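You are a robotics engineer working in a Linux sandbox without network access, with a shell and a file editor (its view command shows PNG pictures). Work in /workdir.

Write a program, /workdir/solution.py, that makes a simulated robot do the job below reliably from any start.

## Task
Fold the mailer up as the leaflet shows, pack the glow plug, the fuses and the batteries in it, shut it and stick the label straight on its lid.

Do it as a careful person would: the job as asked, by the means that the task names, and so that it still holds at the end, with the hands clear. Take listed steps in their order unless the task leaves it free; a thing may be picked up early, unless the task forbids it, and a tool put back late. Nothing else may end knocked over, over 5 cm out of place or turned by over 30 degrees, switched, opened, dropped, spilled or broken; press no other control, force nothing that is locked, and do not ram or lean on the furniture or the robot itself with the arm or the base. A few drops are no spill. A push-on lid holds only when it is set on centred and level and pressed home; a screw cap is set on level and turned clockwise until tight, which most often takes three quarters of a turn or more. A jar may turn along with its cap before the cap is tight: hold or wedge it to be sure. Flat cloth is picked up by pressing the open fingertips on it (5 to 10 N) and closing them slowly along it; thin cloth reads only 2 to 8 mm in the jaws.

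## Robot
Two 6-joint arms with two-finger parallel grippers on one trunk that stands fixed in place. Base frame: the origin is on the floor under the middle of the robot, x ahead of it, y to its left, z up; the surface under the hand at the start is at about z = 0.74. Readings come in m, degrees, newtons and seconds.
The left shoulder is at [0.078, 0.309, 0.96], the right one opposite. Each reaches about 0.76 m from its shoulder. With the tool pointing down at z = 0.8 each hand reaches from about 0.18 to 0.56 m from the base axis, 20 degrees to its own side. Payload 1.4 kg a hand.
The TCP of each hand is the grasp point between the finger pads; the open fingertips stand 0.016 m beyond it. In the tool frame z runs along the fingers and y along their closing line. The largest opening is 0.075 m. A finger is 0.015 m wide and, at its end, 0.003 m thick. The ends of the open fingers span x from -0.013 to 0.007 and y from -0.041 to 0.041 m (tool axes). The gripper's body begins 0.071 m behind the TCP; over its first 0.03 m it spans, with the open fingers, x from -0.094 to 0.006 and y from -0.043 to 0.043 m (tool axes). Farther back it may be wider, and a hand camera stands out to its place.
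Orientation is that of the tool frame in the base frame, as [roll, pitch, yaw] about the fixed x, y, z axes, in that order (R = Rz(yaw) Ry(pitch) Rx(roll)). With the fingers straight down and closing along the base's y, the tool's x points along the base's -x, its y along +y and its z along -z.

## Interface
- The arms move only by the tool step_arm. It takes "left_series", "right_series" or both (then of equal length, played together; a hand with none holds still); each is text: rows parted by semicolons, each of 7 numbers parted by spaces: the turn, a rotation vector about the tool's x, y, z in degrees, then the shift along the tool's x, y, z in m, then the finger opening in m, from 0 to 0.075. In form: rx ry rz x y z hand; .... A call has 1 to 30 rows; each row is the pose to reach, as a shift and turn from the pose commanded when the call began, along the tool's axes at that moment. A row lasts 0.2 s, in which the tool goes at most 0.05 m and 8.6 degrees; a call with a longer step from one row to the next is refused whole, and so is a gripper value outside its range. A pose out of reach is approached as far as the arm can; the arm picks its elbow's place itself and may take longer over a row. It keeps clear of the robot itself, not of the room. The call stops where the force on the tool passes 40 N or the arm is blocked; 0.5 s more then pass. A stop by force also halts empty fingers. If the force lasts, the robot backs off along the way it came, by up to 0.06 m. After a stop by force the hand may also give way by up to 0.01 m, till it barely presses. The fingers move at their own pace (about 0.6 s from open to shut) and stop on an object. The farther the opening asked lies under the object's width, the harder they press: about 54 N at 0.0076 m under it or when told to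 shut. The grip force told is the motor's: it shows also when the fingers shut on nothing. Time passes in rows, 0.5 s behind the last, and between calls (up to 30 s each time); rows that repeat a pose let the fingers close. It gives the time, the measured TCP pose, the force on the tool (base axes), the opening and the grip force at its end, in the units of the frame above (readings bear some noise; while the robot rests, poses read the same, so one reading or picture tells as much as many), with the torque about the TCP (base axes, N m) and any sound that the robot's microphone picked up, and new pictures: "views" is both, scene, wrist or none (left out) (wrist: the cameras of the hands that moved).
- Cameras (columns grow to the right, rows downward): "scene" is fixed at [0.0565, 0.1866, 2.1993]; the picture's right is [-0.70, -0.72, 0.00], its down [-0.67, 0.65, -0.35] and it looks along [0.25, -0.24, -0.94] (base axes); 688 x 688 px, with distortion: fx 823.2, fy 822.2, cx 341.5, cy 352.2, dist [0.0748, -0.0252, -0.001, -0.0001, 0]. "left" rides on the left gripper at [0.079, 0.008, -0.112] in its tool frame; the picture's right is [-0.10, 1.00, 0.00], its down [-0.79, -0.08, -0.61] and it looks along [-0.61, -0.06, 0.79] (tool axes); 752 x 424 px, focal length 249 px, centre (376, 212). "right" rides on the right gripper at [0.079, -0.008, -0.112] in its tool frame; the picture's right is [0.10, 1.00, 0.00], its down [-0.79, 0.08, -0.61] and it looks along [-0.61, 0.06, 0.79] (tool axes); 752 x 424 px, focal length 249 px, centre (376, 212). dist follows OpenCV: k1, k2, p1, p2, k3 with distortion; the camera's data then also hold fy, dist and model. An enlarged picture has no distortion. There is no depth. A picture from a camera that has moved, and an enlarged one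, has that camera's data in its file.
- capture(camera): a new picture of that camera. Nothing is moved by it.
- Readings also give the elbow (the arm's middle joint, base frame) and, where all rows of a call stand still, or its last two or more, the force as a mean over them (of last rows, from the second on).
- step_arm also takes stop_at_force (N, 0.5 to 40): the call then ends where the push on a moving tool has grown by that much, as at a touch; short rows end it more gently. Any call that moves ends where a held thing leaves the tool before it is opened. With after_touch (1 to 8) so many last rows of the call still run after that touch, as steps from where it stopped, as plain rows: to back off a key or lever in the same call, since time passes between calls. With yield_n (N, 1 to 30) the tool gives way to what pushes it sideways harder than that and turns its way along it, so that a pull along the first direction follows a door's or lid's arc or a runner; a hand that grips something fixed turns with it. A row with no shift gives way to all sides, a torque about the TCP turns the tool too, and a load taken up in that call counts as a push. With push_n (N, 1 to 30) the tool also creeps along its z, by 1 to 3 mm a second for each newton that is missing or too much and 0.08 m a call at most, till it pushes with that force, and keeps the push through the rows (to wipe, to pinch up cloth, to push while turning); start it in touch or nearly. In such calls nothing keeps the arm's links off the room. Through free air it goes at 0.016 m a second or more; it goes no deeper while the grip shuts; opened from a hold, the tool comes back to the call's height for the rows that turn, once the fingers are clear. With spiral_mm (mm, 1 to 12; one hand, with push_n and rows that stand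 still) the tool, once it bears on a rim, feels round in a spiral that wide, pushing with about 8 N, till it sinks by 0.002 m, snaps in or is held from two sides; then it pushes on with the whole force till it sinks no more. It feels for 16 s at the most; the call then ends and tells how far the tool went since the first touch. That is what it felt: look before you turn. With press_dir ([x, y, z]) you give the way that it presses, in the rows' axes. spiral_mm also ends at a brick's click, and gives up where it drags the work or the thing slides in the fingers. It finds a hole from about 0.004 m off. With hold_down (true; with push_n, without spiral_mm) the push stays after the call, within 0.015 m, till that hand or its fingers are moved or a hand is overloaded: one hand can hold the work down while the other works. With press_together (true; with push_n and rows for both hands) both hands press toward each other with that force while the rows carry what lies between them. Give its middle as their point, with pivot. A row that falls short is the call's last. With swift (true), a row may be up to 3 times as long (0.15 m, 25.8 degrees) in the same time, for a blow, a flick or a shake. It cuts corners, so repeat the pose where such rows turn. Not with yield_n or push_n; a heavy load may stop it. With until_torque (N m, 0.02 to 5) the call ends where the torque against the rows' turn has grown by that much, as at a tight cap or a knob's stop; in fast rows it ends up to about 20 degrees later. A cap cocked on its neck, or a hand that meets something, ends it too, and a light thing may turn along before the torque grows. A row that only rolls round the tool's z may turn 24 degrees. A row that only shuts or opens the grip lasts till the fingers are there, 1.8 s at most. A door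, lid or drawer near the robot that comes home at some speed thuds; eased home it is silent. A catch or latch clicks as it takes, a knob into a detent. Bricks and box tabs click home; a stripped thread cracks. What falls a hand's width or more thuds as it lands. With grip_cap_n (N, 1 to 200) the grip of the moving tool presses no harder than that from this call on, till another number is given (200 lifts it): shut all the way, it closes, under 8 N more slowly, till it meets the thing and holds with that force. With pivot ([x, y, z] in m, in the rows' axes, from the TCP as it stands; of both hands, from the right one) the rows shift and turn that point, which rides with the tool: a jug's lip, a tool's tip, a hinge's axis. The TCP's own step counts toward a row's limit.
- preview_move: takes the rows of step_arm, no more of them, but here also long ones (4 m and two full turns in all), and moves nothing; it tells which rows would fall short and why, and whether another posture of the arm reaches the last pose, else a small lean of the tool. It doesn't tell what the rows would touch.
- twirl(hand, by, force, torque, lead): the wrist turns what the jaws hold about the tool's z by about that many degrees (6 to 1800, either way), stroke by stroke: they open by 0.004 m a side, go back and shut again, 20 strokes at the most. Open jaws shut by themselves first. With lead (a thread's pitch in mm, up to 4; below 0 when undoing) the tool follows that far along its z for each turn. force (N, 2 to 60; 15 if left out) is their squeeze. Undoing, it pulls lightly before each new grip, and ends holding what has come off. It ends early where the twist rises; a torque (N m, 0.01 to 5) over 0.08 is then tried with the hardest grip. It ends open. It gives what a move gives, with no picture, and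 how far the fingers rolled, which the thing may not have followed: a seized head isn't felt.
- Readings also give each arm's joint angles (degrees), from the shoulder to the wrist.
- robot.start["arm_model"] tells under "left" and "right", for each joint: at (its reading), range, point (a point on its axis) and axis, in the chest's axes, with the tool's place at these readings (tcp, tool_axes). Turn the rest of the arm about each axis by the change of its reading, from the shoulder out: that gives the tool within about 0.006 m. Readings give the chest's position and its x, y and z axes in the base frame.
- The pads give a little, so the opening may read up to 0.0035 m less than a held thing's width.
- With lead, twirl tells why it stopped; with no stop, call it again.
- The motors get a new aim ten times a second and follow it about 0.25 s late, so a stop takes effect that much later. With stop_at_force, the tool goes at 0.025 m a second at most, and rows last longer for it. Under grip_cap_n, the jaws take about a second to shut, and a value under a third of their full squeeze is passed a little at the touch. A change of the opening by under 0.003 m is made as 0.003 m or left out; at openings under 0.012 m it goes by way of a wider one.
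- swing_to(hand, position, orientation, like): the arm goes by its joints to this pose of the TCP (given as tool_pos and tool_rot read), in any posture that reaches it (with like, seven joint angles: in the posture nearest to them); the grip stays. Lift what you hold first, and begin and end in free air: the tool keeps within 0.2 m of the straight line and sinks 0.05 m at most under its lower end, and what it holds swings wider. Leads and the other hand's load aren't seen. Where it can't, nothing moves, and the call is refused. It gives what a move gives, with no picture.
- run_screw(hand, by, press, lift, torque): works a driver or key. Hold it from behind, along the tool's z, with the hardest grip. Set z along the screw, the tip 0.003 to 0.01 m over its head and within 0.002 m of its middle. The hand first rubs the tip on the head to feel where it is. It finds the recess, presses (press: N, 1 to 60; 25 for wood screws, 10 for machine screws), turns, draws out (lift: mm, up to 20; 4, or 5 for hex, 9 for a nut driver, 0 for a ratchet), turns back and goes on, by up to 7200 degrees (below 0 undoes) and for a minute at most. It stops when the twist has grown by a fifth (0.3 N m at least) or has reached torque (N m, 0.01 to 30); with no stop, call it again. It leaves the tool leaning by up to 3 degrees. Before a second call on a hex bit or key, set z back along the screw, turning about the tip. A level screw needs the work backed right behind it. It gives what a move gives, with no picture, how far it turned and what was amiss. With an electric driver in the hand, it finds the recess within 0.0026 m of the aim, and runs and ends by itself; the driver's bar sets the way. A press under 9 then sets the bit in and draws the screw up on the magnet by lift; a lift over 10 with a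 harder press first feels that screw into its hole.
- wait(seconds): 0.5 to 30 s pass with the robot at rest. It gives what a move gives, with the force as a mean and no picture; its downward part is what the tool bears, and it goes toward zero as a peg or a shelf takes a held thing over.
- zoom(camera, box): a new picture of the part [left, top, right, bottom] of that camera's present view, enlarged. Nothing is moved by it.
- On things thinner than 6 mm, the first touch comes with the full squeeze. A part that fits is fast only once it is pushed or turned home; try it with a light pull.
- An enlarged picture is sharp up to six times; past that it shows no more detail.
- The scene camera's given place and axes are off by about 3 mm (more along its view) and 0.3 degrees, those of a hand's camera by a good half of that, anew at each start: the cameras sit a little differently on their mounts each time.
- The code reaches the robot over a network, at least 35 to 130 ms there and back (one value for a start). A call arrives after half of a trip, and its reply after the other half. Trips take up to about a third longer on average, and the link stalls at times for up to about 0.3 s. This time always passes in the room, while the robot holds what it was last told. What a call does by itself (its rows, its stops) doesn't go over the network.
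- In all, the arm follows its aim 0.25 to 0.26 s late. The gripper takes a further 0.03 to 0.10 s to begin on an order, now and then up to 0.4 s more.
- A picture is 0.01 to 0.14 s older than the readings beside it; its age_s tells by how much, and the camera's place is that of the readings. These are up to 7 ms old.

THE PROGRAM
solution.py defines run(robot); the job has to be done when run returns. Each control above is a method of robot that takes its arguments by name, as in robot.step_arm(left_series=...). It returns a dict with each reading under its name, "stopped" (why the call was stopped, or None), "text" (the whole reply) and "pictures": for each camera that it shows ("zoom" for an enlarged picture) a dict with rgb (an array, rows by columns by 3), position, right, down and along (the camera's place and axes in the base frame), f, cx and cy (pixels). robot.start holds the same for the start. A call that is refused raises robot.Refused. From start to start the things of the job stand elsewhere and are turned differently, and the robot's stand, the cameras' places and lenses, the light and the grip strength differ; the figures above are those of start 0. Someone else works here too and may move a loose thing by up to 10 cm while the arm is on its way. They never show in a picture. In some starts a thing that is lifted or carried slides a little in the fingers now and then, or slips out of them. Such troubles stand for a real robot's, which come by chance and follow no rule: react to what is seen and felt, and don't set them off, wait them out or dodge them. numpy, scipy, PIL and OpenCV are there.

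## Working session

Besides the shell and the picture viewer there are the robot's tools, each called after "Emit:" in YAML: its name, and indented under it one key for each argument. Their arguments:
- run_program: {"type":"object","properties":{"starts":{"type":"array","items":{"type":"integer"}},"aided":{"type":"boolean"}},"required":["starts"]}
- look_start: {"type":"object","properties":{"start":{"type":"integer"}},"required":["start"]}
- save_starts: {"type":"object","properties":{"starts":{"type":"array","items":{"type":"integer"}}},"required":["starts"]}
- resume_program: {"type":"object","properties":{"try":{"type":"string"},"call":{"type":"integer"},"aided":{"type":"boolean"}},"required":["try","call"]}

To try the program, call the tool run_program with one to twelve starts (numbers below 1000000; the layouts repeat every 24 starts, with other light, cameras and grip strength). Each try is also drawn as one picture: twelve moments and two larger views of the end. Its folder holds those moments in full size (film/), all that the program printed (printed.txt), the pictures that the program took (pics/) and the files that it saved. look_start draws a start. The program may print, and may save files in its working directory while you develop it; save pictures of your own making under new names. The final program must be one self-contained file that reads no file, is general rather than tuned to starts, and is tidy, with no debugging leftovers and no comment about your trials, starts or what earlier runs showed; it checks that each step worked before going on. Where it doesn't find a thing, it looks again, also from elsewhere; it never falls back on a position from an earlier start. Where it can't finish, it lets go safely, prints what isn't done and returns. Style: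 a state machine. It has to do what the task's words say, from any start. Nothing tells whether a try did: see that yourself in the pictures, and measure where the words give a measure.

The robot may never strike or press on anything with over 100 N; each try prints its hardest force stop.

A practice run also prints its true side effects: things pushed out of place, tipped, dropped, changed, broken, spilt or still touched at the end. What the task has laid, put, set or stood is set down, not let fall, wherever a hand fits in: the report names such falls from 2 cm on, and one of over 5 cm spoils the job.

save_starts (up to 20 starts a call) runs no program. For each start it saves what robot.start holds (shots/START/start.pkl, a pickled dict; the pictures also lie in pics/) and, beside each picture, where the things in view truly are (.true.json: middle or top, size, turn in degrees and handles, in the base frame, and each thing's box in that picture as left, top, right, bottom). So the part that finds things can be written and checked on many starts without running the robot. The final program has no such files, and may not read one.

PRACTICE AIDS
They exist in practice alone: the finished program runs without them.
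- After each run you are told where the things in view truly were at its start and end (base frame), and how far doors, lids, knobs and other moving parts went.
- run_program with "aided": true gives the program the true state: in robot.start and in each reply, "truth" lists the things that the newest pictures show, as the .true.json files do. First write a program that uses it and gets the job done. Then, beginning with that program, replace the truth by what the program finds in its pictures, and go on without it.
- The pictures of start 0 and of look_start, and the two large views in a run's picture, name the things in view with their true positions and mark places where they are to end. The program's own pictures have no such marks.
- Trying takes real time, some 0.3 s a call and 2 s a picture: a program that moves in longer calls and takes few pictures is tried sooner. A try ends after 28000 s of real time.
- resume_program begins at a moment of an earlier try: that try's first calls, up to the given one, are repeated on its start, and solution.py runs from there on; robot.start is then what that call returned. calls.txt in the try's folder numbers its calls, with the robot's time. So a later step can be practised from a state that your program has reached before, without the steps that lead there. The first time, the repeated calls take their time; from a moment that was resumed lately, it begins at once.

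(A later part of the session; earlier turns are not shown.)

View /workdir/dev/b.png

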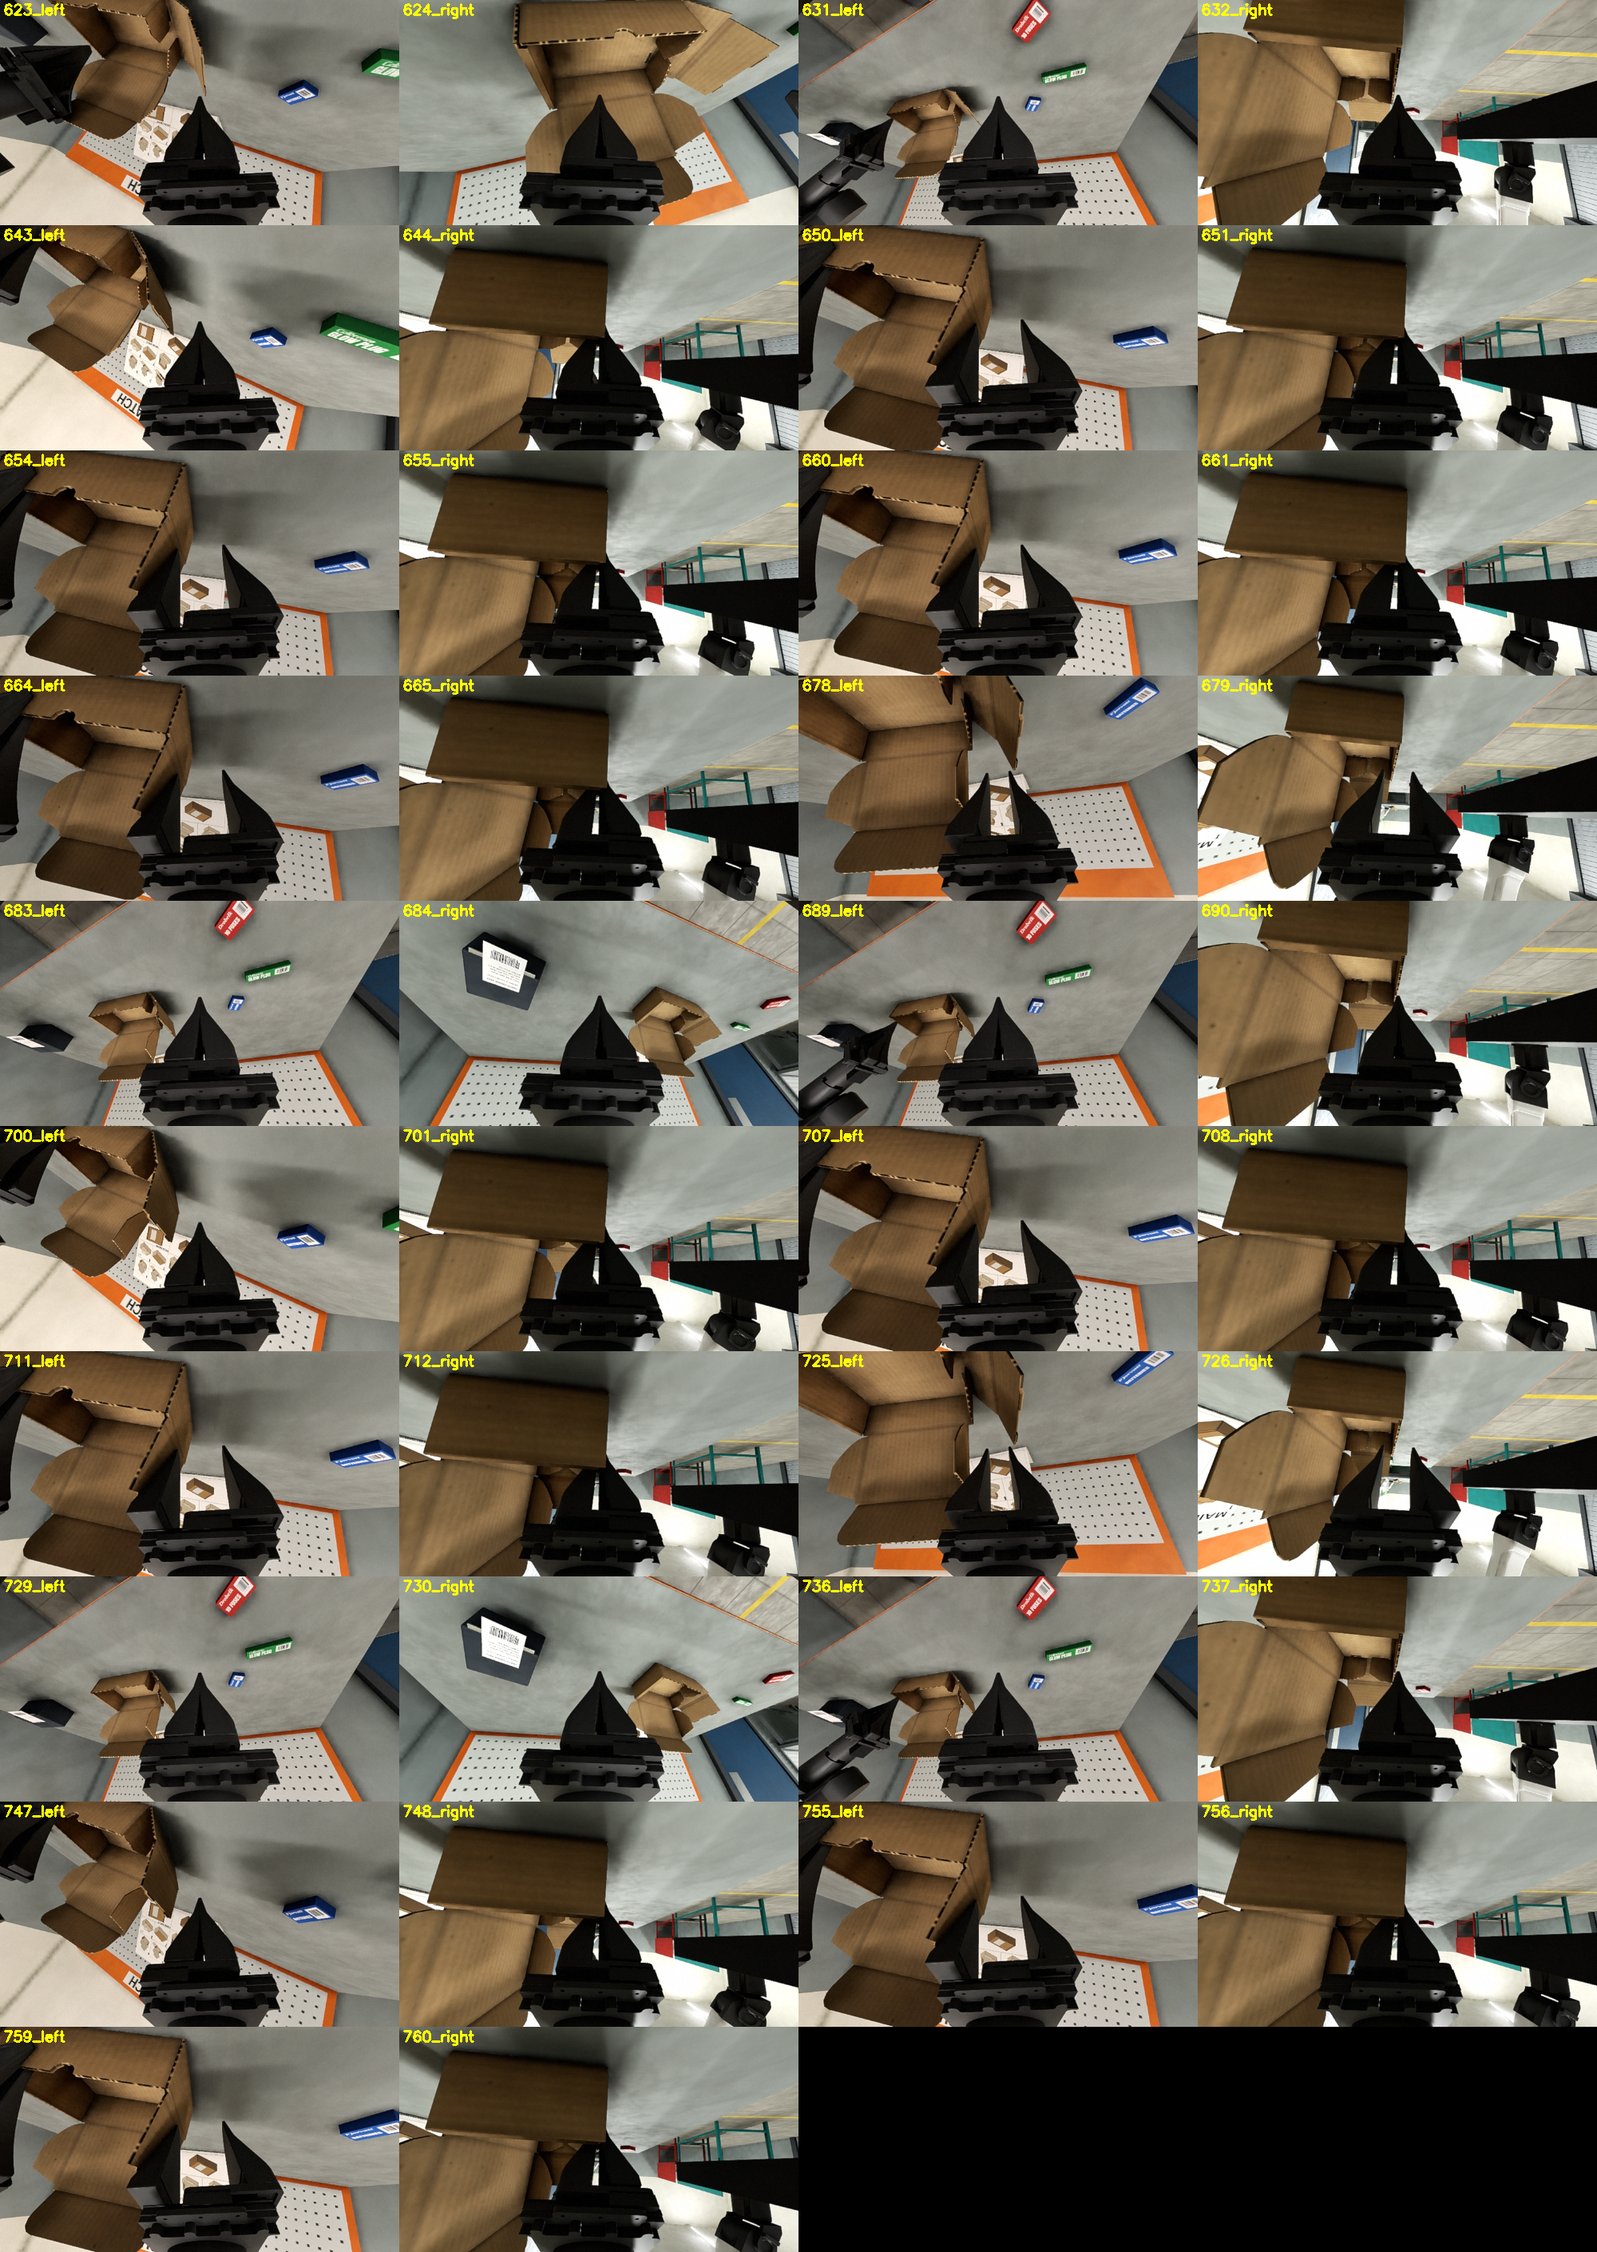

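View /workdir/dev/a.png

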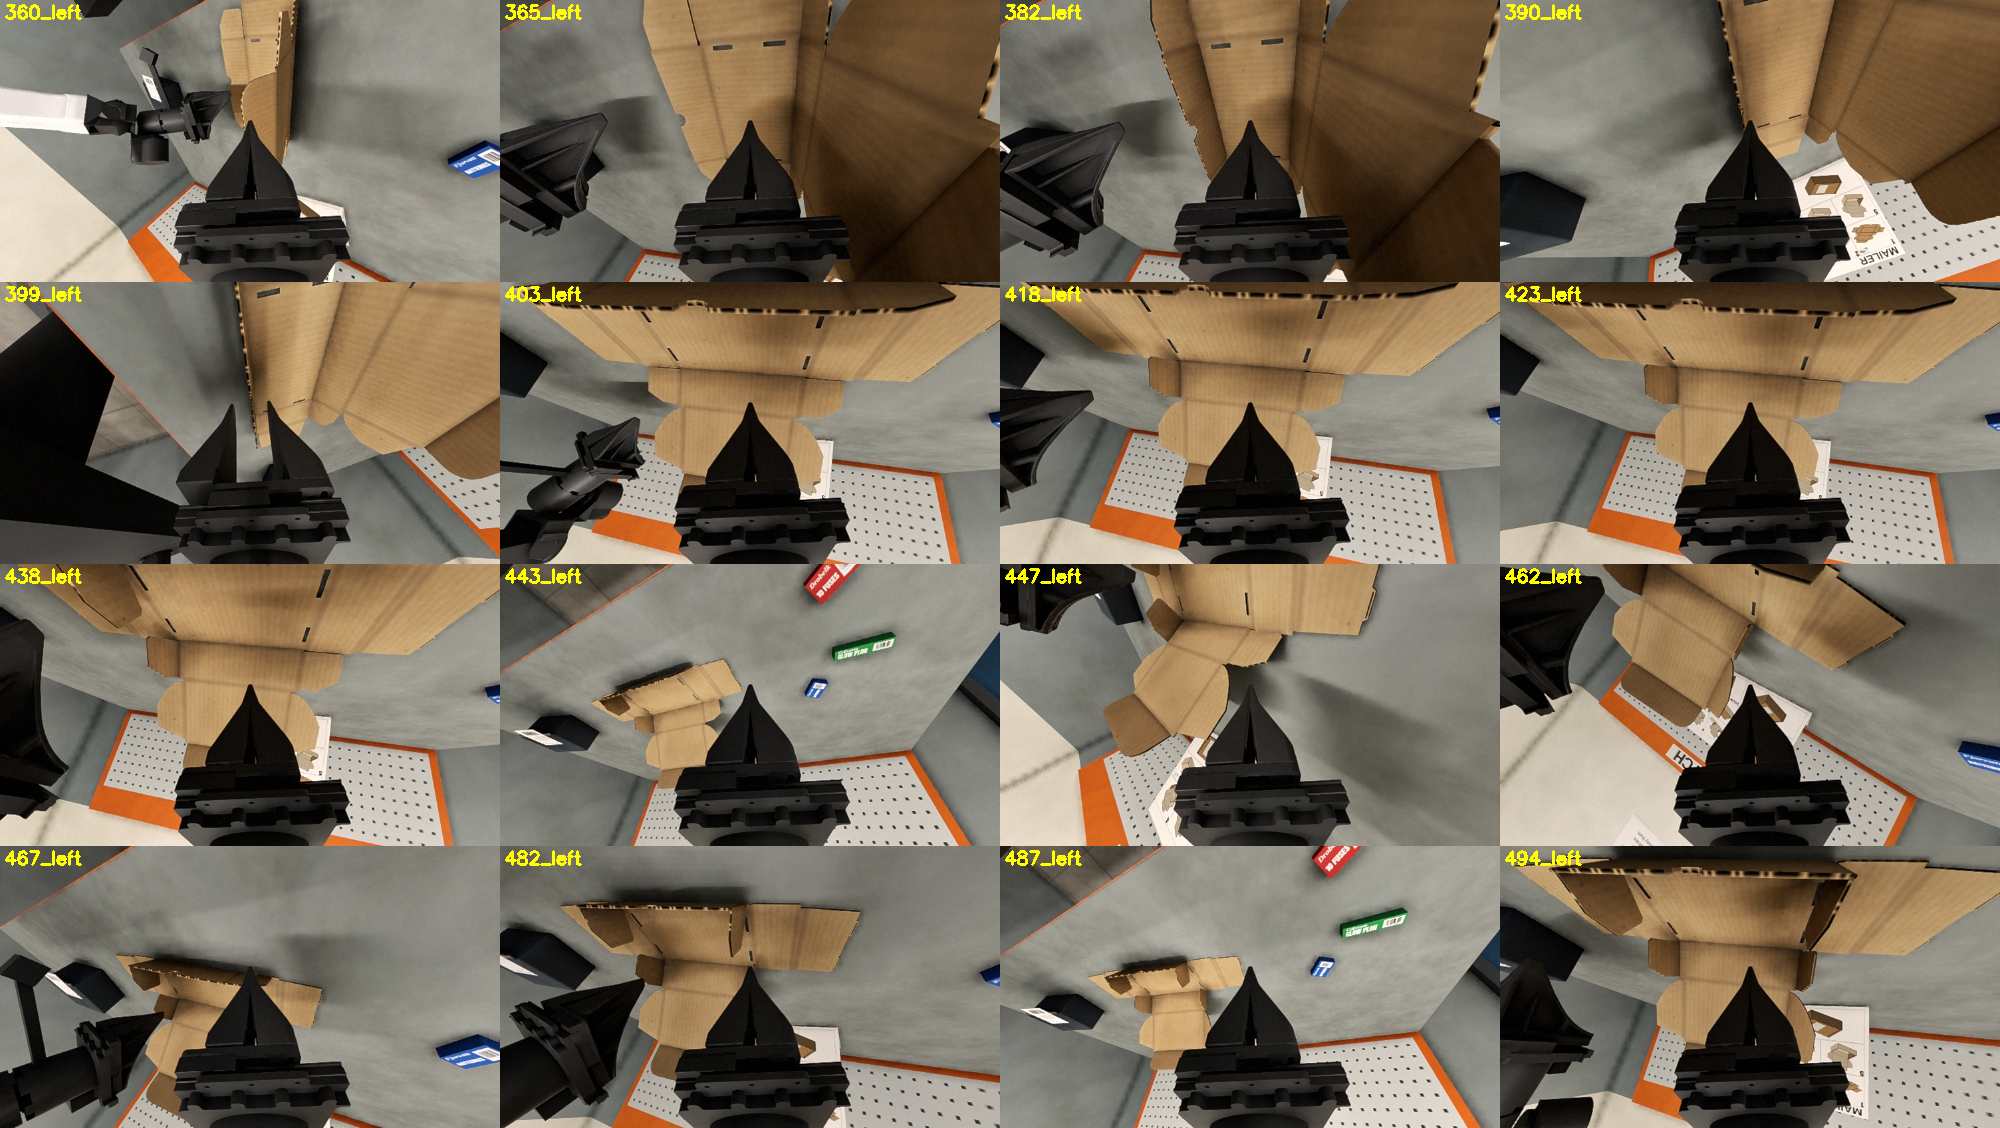

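```bash
cd /workdir; python3 - <<'E'
import cv2,numpy as np
d='runs/147_start1067/pics/'
ims=[cv2.imread(d+n+'.png') for n in ('447_left','462_left','643_left','650_left','632_right','651_right')]
ims=[np.clip(255*(im/255.)**0.7,0,255).astype('uint8') for im in ims]
cv2.imwrite('dev/a.png',np.vstack([np.hstack(ims[i:i+2]) for i in (0,2,4)]))
E
grep -n "see" runs/145_start1050/log.txt | sed -n '60,64p' | cut -c1-330; cat src/20_model.py | sed -n 1,98p
```

```text
270:919.1   see60 lr ok 642/144 d-0,1,0
275:940.4   see61 lr ok 585/68 d0,-0,0 Lto=15() Lin=5()
277:952.4   see62 lr ok 601/84 d1,-1,-0 Lou=35()
279:964.6   see63 lr ok 418/95 d1,1,0 fl=25()
283:975.5   see64 lr ok 369/52 d-0,0,-0 fl=28() Lto=54() Lin=24()

# ---------------------------------------------------------------- the mailer's shape

HALF = 1.4      # half the thickness of the card


def quarter(x, y, r, first):
    return [(x + r * cos(a), y + r * sin(a)) for a in first + np.linspace(0, 90, 5)]


def cut_pattern():
    """For each panel: its parent, a point on its crease, the way away from the crease, and its outline."""
    flap = [(-77.7, 224.3), (77.7, 224.3)] + quarter(55.7, 255, 22, 0) + quarter(-55.7, 255, 22, 90)
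    ear = [(90, 60), (138.5, 60), (142.5, 64), (142.5, 97), (118, 111), (90, 113)]
    wing = [(82, 117), (95, 120.3), (105, 127.3), (115, 139), (131.5, 163.5), (131.5, 201), (82, 218)]
    inner = [(158, -54), (214.7, -51), (214.7, 51), (158, 54)]
    panels = {'base': (None, (0, 0), (0, 1), rectangle(-93.2, 93.2, -56.6, 56.6)),
              'front': ('base', (0, -56.6), (0, -1), rectangle(-90, 90, -114.8, -56.6)),
              'back': ('base', (0, 56.6), (0, 1), rectangle(-90, 90, 56.6, 114.8)),
              'lid': ('back', (0, 114.8), (0, 1), rectangle(-82, 82, 114.8, 224.3)),
              'flap': ('lid', (0, 224.3), (0, 1), flap)}
    for s, side in ((1, 'right '), (-1, 'left ')):
        def mirrored(outline, t=1):
            return (np.array(outline) * (s, t))[::s * t]
        panels[side + 'front ear'] = ('front', (s * 90, 0), (s, 0), mirrored(ear, -1))
        panels[side + 'back ear'] = ('back', (s * 90, 0), (s, 0), mirrored(ear))
        panels[side + 'outer'] = ('base', (s * 93.2, 0), (s, 0), mirrored(rectangle(93.2, 151.2, -58.2, 58.2)))
        panels[side + 'top'] = (side + 'outer', (s * 151.2, 0), (s, 0), mirrored(rectangle(151.2, 158, -55, 55)))
        panels[side + 'inner'] = (side + 'top', (s * 158, 0), (s, 0), mirrored(inner))
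        panels[side + 'wing'] = ('lid', (s * 82, 0), (s, 0), mirrored(wing))
    return ({n: p[0] for n, p in panels.items()}, {n: np.r_[p[1], 0.0] for n, p in panels.items()},
            {n: np.r_[p[2], 0.0] for n, p in panels.items()}, {n: np.array(p[3], float) for n, p in panels.items()})


PARENT, CREASE, AWAY, OUTLINE = cut_pattern()
PANELS = list(PARENT)
SLOTS = [rectangle(x - 2.2, x + 2.2, y - 12, y + 12) for x in (-86.2, 86.2) for y in (-30, 30)]


def panel_frames(angles):
    """Where each panel's flat coordinates lie in the mailer's frame at these crease angles."""
    frames = {'base': pose(UP * HALF)}
    for name in PANELS[1:]:
        away = AWAY[name]
        R = turn(np.array([away[1], -away[0], 0]) * angles[name])
        frames[name] = frames[PARENT[name]] @ pose(CREASE[name] - R @ CREASE[name], R)
    return frames


def edge_samples(spacing=4):
    """Points along all cut edges and creases: panel number, place, tangent, outward normal, is a crease."""
    samples = []
    loops = [(name, OUTLINE[name], 1) for name in PANELS] + [('base', slot, -1) for slot in SLOTS]
    for name, outline, sign in loops:
        joined = [other for other in PANELS if PARENT[other] == name or PARENT[name] == other]
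        for a, b in zip(outline, np.roll(outline, -1, 0)):
            along = unit(b - a)
            out = sign * np.array([along[1], -along[0]])
            n = max(1, int(np.linalg.norm(b - a) / spacing))
            for p in a + np.outer((np.arange(n) + 0.5) / n, b - a):
                notch = name == 'front' and abs(p[0]) < 12 and p[1] < -114
                tab = name.endswith('inner') and abs(p[0]) > 214 and 18 < abs(p[1]) < 42
                beyond = [other for other in joined if outside(OUTLINE[other], p + out / 2) < 0]
                if not notch and beyond in ([], [PARENT[name]]):
                    samples.append([PANELS.index(name), *(p + out * 3 * tab), 0, *along, 0, *out, 0, len(beyond)])
    samples = np.array(samples)
    return samples[:, 0].astype(int), samples[:, 1:4], samples[:, 4:7], samples[:, 7:10], samples[:, 10] > 0


EDGE_PANEL, EDGE_POINT, EDGE_TANGENT, EDGE_OUT, EDGE_IS_CREASE = edge_samples()


def card_met(frames, eye, X, skip=None):
    """For rays from the eye through points X: how far along (1 at X) each first meets card, and which panel."""
    depth, which = np.full(len(X), np.inf), np.full(len(X), -1)
    for i, name in enumerate(PANELS):
        back = inv(frames[name])
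        origin = apply(back, eye)
        rays = apply(back, X) - origin
        t = (np.sign(origin[2]) * HALF - origin[2]) / np.where(abs(rays[:, 2]) < 1e-9, 1e-9, rays[:, 2])
        spot = origin + t[:, None] * rays
        met = (t > 0) & (t < depth) & (outside(OUTLINE[name], spot) < 0)
        if name == 'base':
            met &= outside(SLOTS[-1], abs(spot)) > 0
        if skip is not None:
            met &= skip != i
        depth[met], which[met] = t[met], i
    return depth, which


def card_distance(angles, X):
    """How near points in the mailer's frame come to the card."""
    nearest = np.inf
    for name, F in panel_frames(angles).items():
        Y = apply(inv(F), X)
        Y = Y[abs(Y[:, 2]) < 40]
        nearest = min(nearest, np.hypot(np.maximum(outside(OUTLINE[name], Y), 0), Y[:, 2]).min(initial=40))
    return nearest
```

View /workdir/dev/a.png

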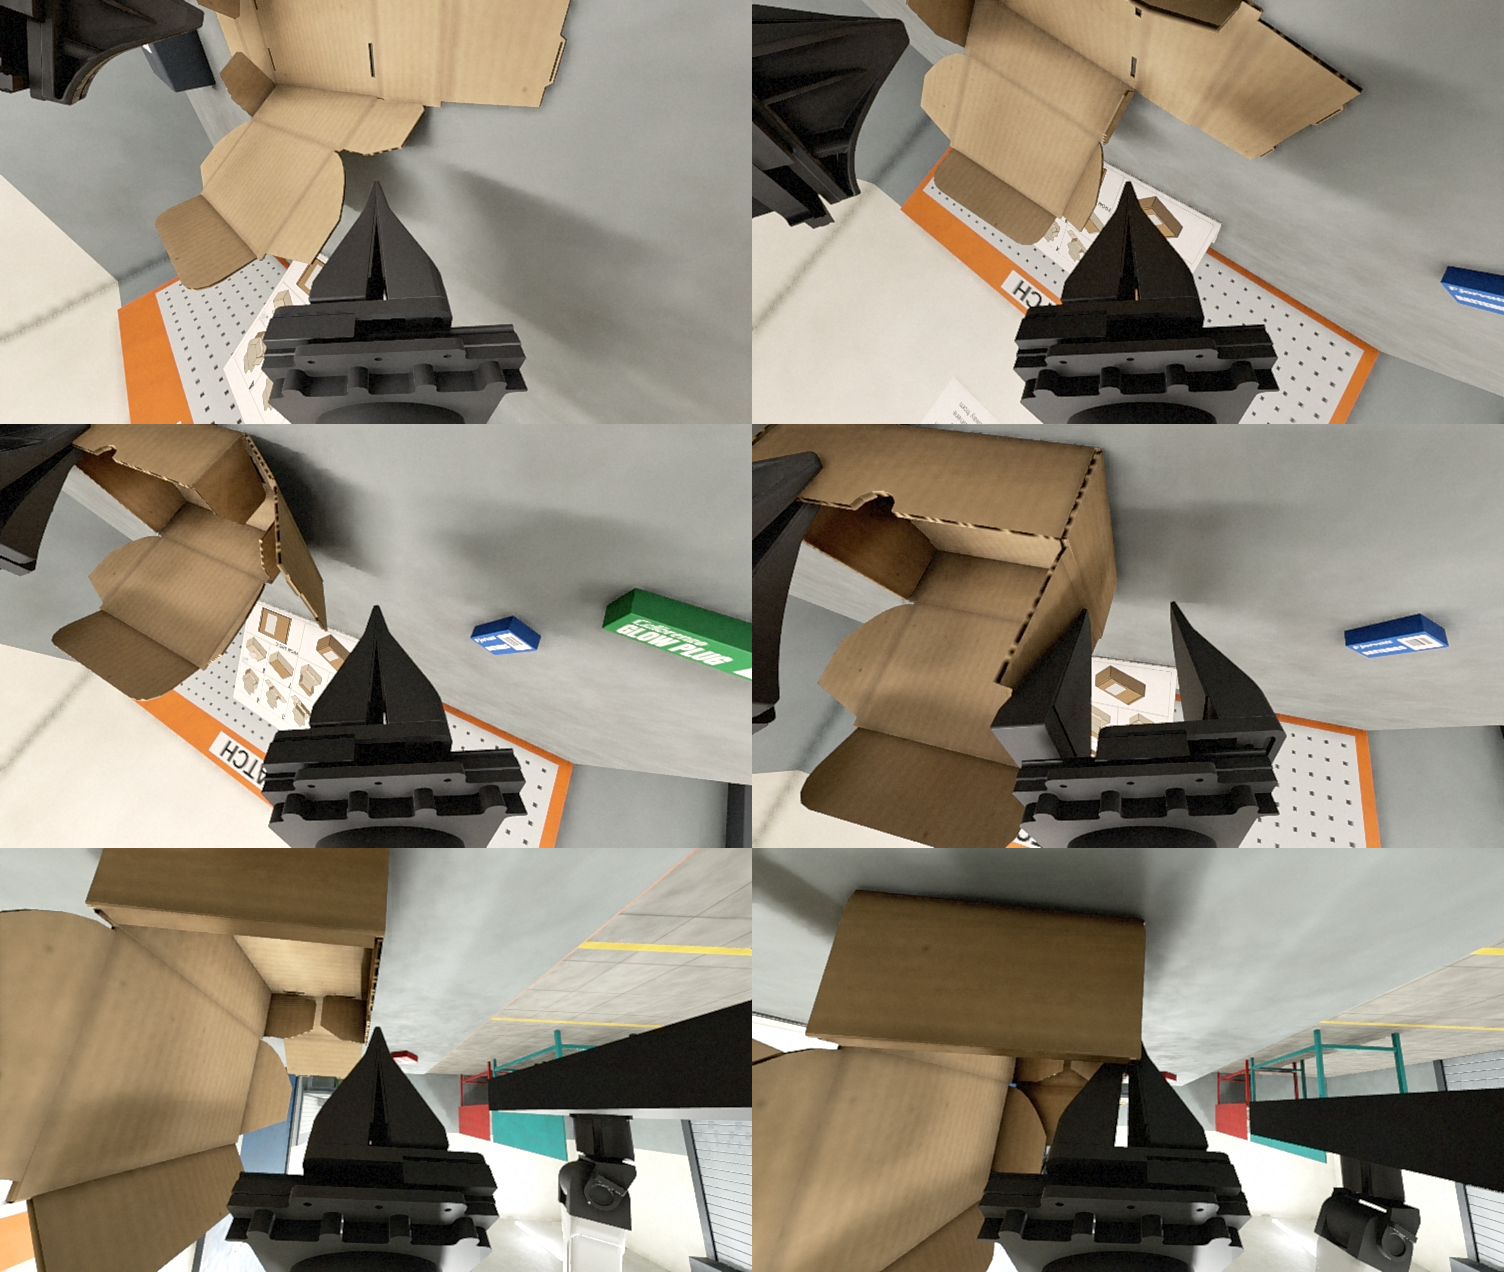

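```bash
cd /workdir; grep -n "def observe" -A48 src/30_vision.py | grep -n "LOG\|short\|:2\]" | cut -c1-400; for d in runs/14[135]_start*; do echo -n "$(basename $d) "; awk '/-- roll_sides/ {exit} {print}' $d/log.txt | grep -oE " (Lwi|Rwi|li|ba)=-?[0-9]+" | awk -F= '{v[$1]=v[$1] " " $2} END {n=split(v[" ba"],b," "); m=split(v[" li"],l," "); printf "back %s lid %s | L%s | R%s\n", b[n], l[m], v[" Lwi"], v[" Rwi"]}'; done
```

```text
141_start1020 back  lid  | L | R
141_start1021 back  lid  | L | R
141_start1022 back  lid  | L | R
141_start1023 back  lid  | L | R
141_start1024 back  lid  | L | R
141_start1025 back  lid  | L | R
141_start1026 back  lid  | L | R
141_start1027 back  lid  | L | R
141_start1028 back  lid  | L | R
141_start1029 back  lid  | L | R
141_start1030 back  lid  | L | R
141_start1031 back  lid  | L | R
143_start1032 back 57 lid -3 | L | R
143_start1033 back 54 lid -2 | L | R
143_start1034 back 55 lid -1 | L 11 11 0 -0 1 3 | R
143_start1035 back 58 lid 0 | L | R
143_start1036 back 55 lid -1 | L | R
143_start1037 back 55 lid -2 | L | R
143_start1038 back 58 lid 37 | L 58 62 62 40 103 103 1 1 40 0 | R 5 5 63 63 60 62 30 30
143_start1039 back 58 lid -2 | L | R
143_start1040 back 58 lid -2 | L | R
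143_start1041 back 55 lid -2 | L | R
143_start1042 back 56 lid -2 | L 30 30 -0 -0 3 -2 -1 1 3 3 | R
143_start1043 back 54 lid -3 | L | R
145_start1044 back 57 lid -0 | L | R
145_start1045 back 57 lid -1 | L | R
145_start1046 back 59 lid -2 | L 41 -0 2 | R
145_start1047 back 59 lid -2 | L | R
145_start1048 back 57 lid -0 | L | R
145_start1049 back 57 lid -3 | L | R
145_start1050 back 60 lid -2 | L | R
145_start1051 back 57 lid -0 | L | R
145_start1052 back 56 lid 0 | L | R
145_start1053 back 56 lid -2 | L | R
145_start1054 back 58 lid -2 | L | R
145_start1055 back 57 lid -2 | L | R
awk: fatal: cannot open file `runs/141_start1020/log.txt' for reading: No such file or directory
awk: fatal: cannot open file `runs/141_start1021/log.txt' for reading: No such file or directory
awk: fatal: cannot open file `runs/141_start1022/log.txt' for reading: No such file or directory
awk: fatal: cannot open file `runs/141_start1023/log.txt' for reading: No such file or directory
awk: fatal: cannot open file `runs/141_start1024/log.txt' for reading: No such file or directory
awk: fatal: cannot open file `runs/141_start1025/log.txt' for reading: No such file or directory
awk: fatal: cannot open file `runs/141_start1026/log.txt' for reading: No such file or directory
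awk: fatal: cannot open file `runs/141_start1027/log.txt' for reading: No such file or directory
awk: fatal: cannot open file `runs/141_start1028/log.txt' for reading: No such file or directory
awk: fatal: cannot open file `runs/141_start1029/log.txt' for reading: No such file or directory
awk: fatal: cannot open file `runs/141_start1030/log.txt' for reading: No such file or directory
awk: fatal: cannot open file `runs/141_start1031/log.txt' for reading: No such file or directory
```

```bash
cd /workdir; sed -n '/^class Tracker/,$p' src/30_vision.py; cat dev/mk.py; ls dev; cat dev/x9b.py 2>/dev/null || cat src/x9b.py
```

```text
class Tracker:
    """A Kalman filter on the arms' joint offsets, the cameras' mounts and the mailer's place; and its creases."""

    OFFSETS = {'left': slice(0, 6), 'right': slice(9, 15)}
    MOUNTS = {'left': slice(6, 9), 'right': slice(15, 18)}
    SCENE, PLACE = slice(18, 24), slice(24, 27)
    MEANS = {'left': slice(27, 33), 'right': slice(33, 39)}     # about these the offsets vary with the posture
    VARIATION = 0.9
    UNMODELLED = np.array([1.0, 1.0, 1.0, 0.25, 0.25, 0.25])
    SURPRISE = np.diag(([1.0] * 6 + [0] * 3) * 2 + [0] * 6 + [6, 6, 2] + [0] * 12) ** 2

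    def __init__(self, rig):
        self.rig = rig
        self.x = np.zeros(39)
        self.P = np.diag(([0] * 6 + [1.2] * 3) * 2 + [3, 3, 5, 0.3, 0.3, 0.3, 100, 100, 30] + [1.2, 1.2, 1.5, 2, 2, 2] * 2) ** 2
        for name in HANDS:
            self.drift(name, 0)
        self.angles = {name: 0.0 for name in PANELS[1:]}
        self.doubt = {name: 0.0 for name in PANELS[1:]}
        self.fixed = set()      # the creases that are locked
        self.postures = {name: arm.angles for name, arm in rig.arms.items()}

    @property
    def M(self):
        return flat_pose(*self.x[self.PLACE])

    def place(self, x, y, yaw, shift=10, twist=3):
        """The mailer is now about here."""
        self.x[self.PLACE] = x, y, yaw
        self.P[self.PLACE, :] = self.P[:, self.PLACE] = 0
        self.disturb(shift, twist)

    def follow(self, spot, place, twist):
        """A spot of the mailer has been taken to this place, and the mailer turned by this much."""
        yaw = self.x[self.PLACE][2] + twist
        self.place(*(place - turn(UP * yaw) @ spot)[:2], yaw)

    def disturb(self, shift, twist):
        self.P[self.PLACE, self.PLACE] += np.diag([shift, shift, twist]) ** 2

    def drift(self, name, kept):
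        """An arm has moved: its offsets keep only this share of their difference from their means."""
        joints, F = self.OFFSETS[name], np.eye(len(self.x))
        F[joints, joints], F[joints, self.MEANS[name]] = np.eye(6) * kept, np.eye(6) * (1 - kept)
        self.x, self.P = F @ self.x, F @ self.P @ F.T
        self.P[joints, joints] += np.eye(6) * (1 - kept ** 2) * self.VARIATION ** 2

    def camera(self, picture, x=None):
        """The true pose of the camera that has just taken this picture."""
        x = self.x if x is None else x
        if picture.camera == 'scene':
            error = x[self.SCENE]
            return picture.pose @ pose(error[:3], turn(error[3:]))
        arm = self.rig.arms[picture.camera]
        mount = inv(arm.forward(arm.angles)) @ picture.pose
        return arm.true_pose(x[self.OFFSETS[arm.name]]) @ mount @ pose(x[self.MOUNTS[arm.name]])

    def search(self, picture, middle, span, twist):
        """The place (x, y, yaw) within these bounds at which the mailer's shape covers the most card."""
        C = self.camera(picture)
        frames = panel_frames(self.angles)
        X, R = edge_places(self.angles, slice(None, None, 5), np.zeros(len(EDGE_PANEL[::5])))
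        out = np.einsum('nij,nj->ni', R, EDGE_OUT[::5])
        bare = card_met(frames, apply(inv(self.M), C[:3, 3]), X + 12 * out)[1] < 0
        points = np.vstack([X - 12 * out, (X + 12 * out)[bare]])
        weights = np.r_[np.ones(len(X)), -np.ones(bare.sum())]
        card = np.where(picture.is_card(), 1, -0.4).astype(np.float32)

        def best(middle, span, twist, step):
            blur = 0.4 * step * picture.focal[0] / np.linalg.norm(C[:3, 3] - [*middle[:2], 0])
            layer = cv2.copyMakeBorder(cv2.GaussianBlur(card, (0, 0), blur), 1, 1, 1, 1, cv2.BORDER_CONSTANT, 0)
            steps = np.arange(-span, span + 1, step)
            places = np.array([(middle[0] + x, middle[1] + y, 0) for x in steps for y in steps])
            found = []
            for yaw in middle[2] + np.arange(-twist, twist + 1, step / 2):
                U = picture.pixels(places[:, None] + points @ turn(UP * yaw).T, C)
                U = np.clip(U + 1.5, 0, picture.size + 1).astype(int)
                scores = layer[U[..., 1], U[..., 0]] @ weights
                found.append((scores.max(), *places[scores.argmax(), :2], yaw))
            return sorted(found, reverse=True)

        return max(best(rough[1:], 18, 9, 6)[0] for rough in best(middle, span, twist, 20)[:5])[1:]

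    def expect(self, angles, doubt):
        """These creases have been bent, to about these angles."""
        for name in set(angles) - self.fixed:
            self.angles[name], self.doubt[name] = angles[name], max(doubt, self.doubt[name])

    def know(self, angles, doubt):
        """These creases are held at these angles; without any doubt, for good."""
        self.angles.update(angles)
        self.doubt.update(dict.fromkeys(angles, doubt))
        self.fixed.update(angles if doubt == 0 else ())

    def fit(self, pictures):
        """The best fit of the mailer to pictures, near where it is thought to be, and the filter's state after it."""
        def relative(picture, x):
            return inv(flat_pose(*x[self.PLACE])) @ self.camera(picture, x)

        views = [View(picture, relative(picture, self.x)) for picture in pictures]
        J = slope(lambda x: np.concatenate([view.nudge_to(relative(view.picture, x)) for view in views]), self.x)
        loose = {name: max(doubt, 3) for name, doubt in self.doubt.items()
                 if name not in self.fixed and (doubt > 1.5 or abs(self.angles[name]) > 8)}
        guesses = []
        for P, reaches, odds in ((self.P, [12], 15), (self.P + self.SURPRISE, [30, 20, 12], 0), (self.P + self.SURPRISE, [12], 0)):
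            spread = J @ P @ J.T + np.diag(np.tile(self.UNMODELLED, len(views)) ** 2)
            fit = EdgeFit(views, spread, self.angles, loose, np.zeros(len(J)), reaches + [8, 5, 3, 3])
            guesses.append((fit.merit + odds, fit, P, spread))
        _, fit, P, spread = max(guesses, key=lambda guess: guess[0])
        for name in PANELS[1:]:
            if loose.get(name, 0) >= UNSURE or name in set(fit.astray) - self.fixed and fit.matched > fit.missed:
                for shape in shapes(name):
                    if max(abs(angle - fit.angles[crease]) for crease, angle in shape.items()) > 5:
                        loose.update({crease: max(6, loose.get(crease, 0)) for crease in shape})
                        other = EdgeFit(views, spread, {**fit.angles, **shape}, loose, fit.x[:fit.n], [8, 8, 5, 3, 3])
                        fit = other if other.merit > fit.merit + 8 and other.matched > fit.matched + 4 else fit
        gain = P @ J.T @ np.linalg.inv(spread)
        return fit, self.x + gain @ fit.x[:fit.n], P - gain @ (spread - fit.covariance[:fit.n, :fit.n]) @ gain.T

    def observe(self, *pictures):
        """Fits the mailer to pictures just taken, seeks it if it is not where it was, and tells whether it was found."""
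        for name in [picture.camera for picture in pictures if picture.camera in HANDS]:
            now = self.rig.arms[name].angles
            moved, self.postures[name] = abs(now - self.postures[name]), now
            self.drift(name, 1 / np.hypot(1, 0.11 + 0.014 * moved + 0.009 * moved.max()))
        known = self.x.copy(), self.P.copy()
        fit, x, P = self.fit(pictures)
        for camera in ('scene',) + HANDS:
            if fit.missed > 0.25 * fit.matched:
                self.place(*self.search(self.rig.picture(camera), known[0][self.PLACE], 120, 90), 8, 3)
                other = self.fit(pictures)
                fit, x, P = other if other[0].merit > fit.merit + 30 else (fit, x, P)
        if fit.matched < 50 or fit.missed > 0.45 * fit.matched:
            self.x, self.P = known
            return False
        self.x, self.P = x, P
        self.angles.update(fit.angles)
        for (name, doubt), variance in zip(fit.loose.items(), fit.covariance.diagonal()[fit.n:]):
            self.doubt[name] = min(doubt, 3 * variance ** 0.5 + 0.2 * doubt)
        for name, arm in self.rig.arms.items():
            change = self.x[self.OFFSETS[name]] - arm.offset
            arm.offset, arm.aim = arm.offset + change, arm.aim + change
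        return True
# usage: mk.py exp.py [run:statename ...]   builds solution.py from src + overlay + exp, embedding saved states
import sys,glob,zlib,base64,os
s=''.join(open(f).read() for f in sorted(glob.glob('/workdir/src/*.py')))
if len(sys.argv)>1:
    for a,b in (("EDGE_PANEL[seen])\n\n    def improve","EDGE_PANEL[seen], U, np.full(len(U), number))\n\n    def improve"),("hidden, panel = map","hidden, panel, U, number = map"),("        self.matched, self.missed = int","        self.marks = U, good, rim, hidden, number\n        self.matched, self.missed = int"),("        if fit.matched < 50 or","        self.last_fit = fit\n        if fit.matched < 50 or")):
        assert s.count(a)==1,a;s=s.replace(a,b)
    s+=open('/workdir/dev/over.py').read()+open('/workdir/dev/'+sys.argv[1]).read()
    for a in sys.argv[2:]:
        r,n=a.split(':')
        for f in sorted(glob.glob('/workdir/runs/%s_*/state_%s*_%s.pkl'%(r.split('@')[0].zfill(3),''.join(r.split('@')[1:]),n))):
            _,st,t,_=os.path.basename(f).split('_',3);d=os.path.dirname(f)
            s+='STATES[(%s,%s)]=%r\n'%(st,t,base64.b64encode(zlib.compress(open(f,'rb').read())))
            print(os.path.basename(d),os.path.basename(f))
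else: s=''.join(l for l in s.splitlines(True) if not l.strip().startswith(('LOG(','REP(')))
open('/workdir/solution.py','w').write(s);compile(s,'solution.py','exec')
a.png
an3.py
an4.py
an6.py
b.png
b.sh
cal.pkl
chk.py
dry.py
dryall.sh
dryr.py
drysum.sh
e1.py
e2.py
e3.py
e4.py
e5.py
e6.py
e7.py
e8.py
e9.py
ed.py
elb.sh
ends.py
harv.py
k.py
labels.py
ld.py
lg.sh
lga.sh
lgb.sh
lib.py
lint.py
lk.sh
m0.png
m1.png
m2.png
m3.png
mk.py
mont.py
ob.py
ob2.py
off.py
ov.sh
over.py
pic.py
r1.py
rect.py
replay.py
rmap.py
rolls.sh
rv.sh
sheet.py
t.sh
t1.py
t10.py
t11.py
t12.py
t13.py
t14.py
t15.py
t16.py
t17.py
t18.py
t19.py
t2.py
t20.py
t21.py
t22.py
t23.py
t24.py
t25.py
t26.py
t27.py
t28.py
t29.py
t3.py
t30.py
t31.py
t32.py
t33.py
t34.py
t35.py
t36.py
t37.py
t38.py
t39.py
t4.py
t40.py
t41.py
t42.py
t43.py
t44.py
t45.py
t46.py
t47.py
t48.py
t5.py
t6.py
t60.py
t61.py
t62.py
t63.py
t64.py
t7.py
t8.py
t9.py
tr.sh
v.sh
vis.py
vt.py
w.sh
warn.py
wv.sh
x1.py
x10.py
x11.py
x12.py
x13.py
x14.py
x15.py
x16.py
x17.py
x18.py
x19.py
x2.py
x20.py
x21.py
x22.py
x23.py
x24.py
x3.py
x30.py
x31.py
x4.py
x5.py
x6.py
x7.py
x8.py
x9.py
x9b.py
x9c.py
xa1.py
xa2.py
zooms.py
_step=Job.step
def step(self,state):
    n=DEV.n;t=time.time();A=dict(self.angles);new=_step(self,state)
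    if DEV.n>n or getattr(DEV,'dry',0) and state!='take_stock' and time.time()-t>1:
        DEV.states=getattr(DEV,'states',0)+1;M=self.mailer.M;T=true_angles()
        LOG('--',state,*(['>',new] if new!='take_stock' else []),'|',*['%s=%.0f%s'%(short(k),v,'(%.0f)'%T[k] if k in T else '') for k,v in self.angles.items() if abs(v-A[k])>3 or abs(v-T.get(k,v))>6],'@%.0f,%.0f,%.0f'%(M[0,3],M[1,3],bearing(M[:3,0])),*([true_place()] if T else []),'c%d'%(DEV.n+DEV.snap))
        if not getattr(DEV,'dry',0):
            if DEV.snap: SNAP(230)
            SAVE('%s%d'%(new,DEV.n))
    return 'done' if new in DEV.stop else new
Job.step=step;DEV.stop=();DEV.snap=False
def experiment(robot):
    w,name=begin(robot,Job)
    if name: Job.survey=lambda self:name.rstrip('0123456789').replace('done','take_stock')
    w.run()
```

```bash
cd /workdir; for s in 143_start1038 143_start1042 145_start1046 143_start1034; do echo == $s; awk '/-- roll_sides/ {n++} n>4 {exit} {print}' runs/$s/log.txt | grep -E "[LR]wi=|li=[1-9][0-9]|-- (fold_ears|raise_walls|roll)" | cut -c1-150; done
```

```text
== 143_start1038
243.2 -- raise_walls | fl=15 @442,110,-5 c163
291.6 -- raise_walls | fr=15 @442,110,-5 c189
344.3 -- raise_walls | ba=73 @414,118,-6 c225
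376.3 -- raise_walls | fr=78 @415,117,-6 c247
437.1   see24 lr ok 565/164 d-0,0,-0 ba=57() li=37() fl=100()
437.1 -- fold_ears | ba=57 li=37 fl=100 RB=81 @420,62,-91 c289
463.7   see25 lr ok 708/103 d-1,1,0 RB=79() Lwi=58()
492.1   see26 lr ok 746/121 d1,0,-0 fr=72() fl=20() RF=81() Rwi=5() Lwi=62()
492.1 -- fold_ears | fr=72 fl=20 RF=81 RB=78 Rwi=5 Lwi=62 @419,63,-91 c308
505.6   see27 lr ok 571/198 d-0,1,0 fl=107() Lwi=40()
541.4   see28 lr ok 599/160 d3,-1,0 fl=0() Rwi=63() LB=78() Lwi=103()
541.4 -- fold_ears | fl=0 Rwi=63 LB=78 Lwi=103 @422,63,-90 c333
565.7   see29 lr ok 731/82 d-1,-1,0 fl=88() Rwi=60()
591.2   see30 lr ok 790/84 d-0,0,0 fr=70() fl=90() Rwi=62()
591.2 -- fold_ears | fl=90 LF=91 @421,62,-90 c352
608.4   see31 lr ok 634/186 d-1,2,0 fr=66() Rwi=30() LB=81()
641.9   see32 lr ok 613/166 d1,-2,0 ba=58() fl=86() Lwi=1()
641.9 -- move_mailer | ba=58 fl=86 Rwi=30 Lwi=1 @400,201,-90 c373
668.4   see33 lr ok 772/159 d1,-1,-0 fl=60() Lwi=40()
702.8   see35 lr ok 852/136 d-1,0,-0 fl=50() Rto=7() Lwi=0()
702.8 -- roll_sides | fl=50 Rto=7 Rin=-6 @402,196,-90 c392
716.6   see36 lr ok 809/156 d0,0,0 li=43()
738.5   see37 lr ok 767/150 d2,-1,0 Rto=19() Lwi=41()
750.9   see38 lr ok 940/134 d-1,0,-0 li=-5() fl=37() Rto=16() Rwi=26()
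750.9 -- roll_sides | li=-5 fl=37 Rto=16 Rwi=26 Lwi=41 @402,195,-90 c412
766.6   see39 lr ok 921/51 d1,-0,-0 li=-2() fl=26() RB=79() Rto=18() Rin=-5() Rwi=1() Lwi=-2()
792.8   see41 lr ok 944/34 d0,-1,-0 Rto=15() Lwi=1()
792.8 -- roll_sides | li=-2 fl=22 Rwi=-0 Lto=8 Lin=-5 Lwi=1 @403,195,-90 c431
826.7 -- roll_sides | Rou=31 Rto=20 Rin=7 @403,194,-90 c452
== 143_start1042
119.3   see7 lr ok 583/36 d-0,-1,-2 Lwi=30()
119.3 -- move_mailer | Lwi=30 @470,100,97 c85
152.6   see9 lr ok 578/25 d3,-3,0 Lwi=-0()
152.6 -- move_mailer | Lwi=-0 @473,73,65 c111
196.1   see12 lr ok 635/20 d1,-0,0 Lwi=3()
256.9   see15 lr ok 747/34 d0,-1,0 Lwi=-2()
262.9 -- raise_walls | fl=18 Lwi=-1 @460,35,6 c186
338.5 -- raise_walls | fl=16 @420,61,1 c242
403.9 -- raise_walls | fr=18 @412,75,1 c285
411.6   see28 lr ok 662/14 d-1,2,-0 Lwi=1()
436.9 -- raise_walls | ba=74 Lwi=3 @410,78,1 c303
469.3 -- raise_walls | fr=79 @411,79,1 c326
507.3   see34 lr ok 691/57 d-3,-2,-0 fr=80() ba=61() li=0() Lwi=3()
529.8 -- fold_ears | ba=56 RB=84 @418,56,-90 c364
559.6 -- fold_ears | fr=73 RF=82 @419,57,-90 c383
597.6 -- fold_ears | LB=86 @419,58,-89 c407
636.6 -- fold_ears | fr=65 LF=100 @418,58,-89 c431
665.9 -- roll_sides | Rto=9 Rin=-4 @420,56,-89 c450
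696.7 -- roll_sides | Lto=9 Lin=-4 @420,56,-89 c470
731.6 -- roll_sides | Rou=37 Rto=12 @420,56,-89 c491
805.7 -- roll_sides | fr=91 ba=90 RF=90 RB=90 Rou=90 Rto=88 Rin=92 @430,56,-89 c534
== 145_start1046
  0.0   see1 s ok 401/85 d1,2,-0 Lwi=41()
  0.0   see2 lr ok 887/27 d6,-2,0 Lwi=-0()
193.4 -- raise_walls | fl=30 @407,81,-4 c132
238.8 -- raise_walls | fr=17 @406,83,-4 c153
246.7   see15 lr ok 644/20 d2,3,-1 Lwi=2()
272.2 -- raise_walls | ba=72 fl=34 @408,87,-4 c171
302.7 -- raise_walls | fr=77 @408,88,-4 c191
362.5 -- fold_ears | ba=59 fl=32 RB=76 @418,135,-90 c228
399.6 -- fold_ears | fr=70 RF=90 @419,135,-90 c252
452.9 -- fold_ears | fl=30 LB=82 @419,43,-89 c286
489.5 -- fold_ears | fr=67 LF=98 @419,43,-89 c309
520.9 -- roll_sides | Rto=8 Rin=-5 @423,38,-89 c329
552.7 -- roll_sides | Lto=7 Lin=-6 @422,36,-89 c349
583.2 -- roll_sides | Lto=19 @422,36,-89 c368
616.8 -- roll_sides | Rou=39 @424,38,-89 c388
626.5   see45 lr ok 673/59 d2,-0,0 fl=35() Lwi=3()
== 143_start1034
185.3   see9 lr ok 623/23 d-4,-2,1 Lwi=11()
185.3 -- move_mailer | Lwi=11 @430,110,110 c129
195.1   see10 lr ok 742/30 d1,-0,0 Lwi=0()
211.6 -- move_mailer | Lwi=-0 @442,124,111 c151
411.9 -- raise_walls | fl=21 @413,57,12 c284
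513.0 -- raise_walls | fr=17 @411,71,4 c352
521.3   see29 lr ok 657/27 d-1,1,-0 fr=19() Lwi=1()
547.5 -- raise_walls | ba=73 fl=26 Lwi=3 @410,72,3 c370
579.8 -- raise_walls | fr=76 @410,72,3 c391
644.7 -- fold_ears | ba=55 RB=80 @418,37,-90 c431
675.5 -- fold_ears | RF=84 @418,39,-90 c450
706.7 -- fold_ears | LB=85 @419,38,-90 c468
737.6 -- fold_ears | LF=96 @418,38,-90 c487
769.3 -- roll_sides | fr=66 Rto=12 @422,35,-90 c506
801.3 -- roll_sides | Lto=8 Lin=-5 @422,36,-90 c526
836.4 -- roll_sides | Rou=35 Rto=15 Rin=3 @424,35,-90 c546
845.8   see52 lr ok 663/41 d0,-0,0 fl=26() Rto=18() Rin=6() Lwi=5()
853.2   see53 lr ok 555/38 d-0,-0,0 Lwi=3()
907.9   see58 lr ok 362/27 d4,1,1 ba=88() fl=25() Lwi=1()
907.9 -- roll_sides | fr=89 ba=88 fl=25 RF=90 RB=90 Rou=90 Rto=88 Rin=92 LF=100 @428,37,-89 c587
```

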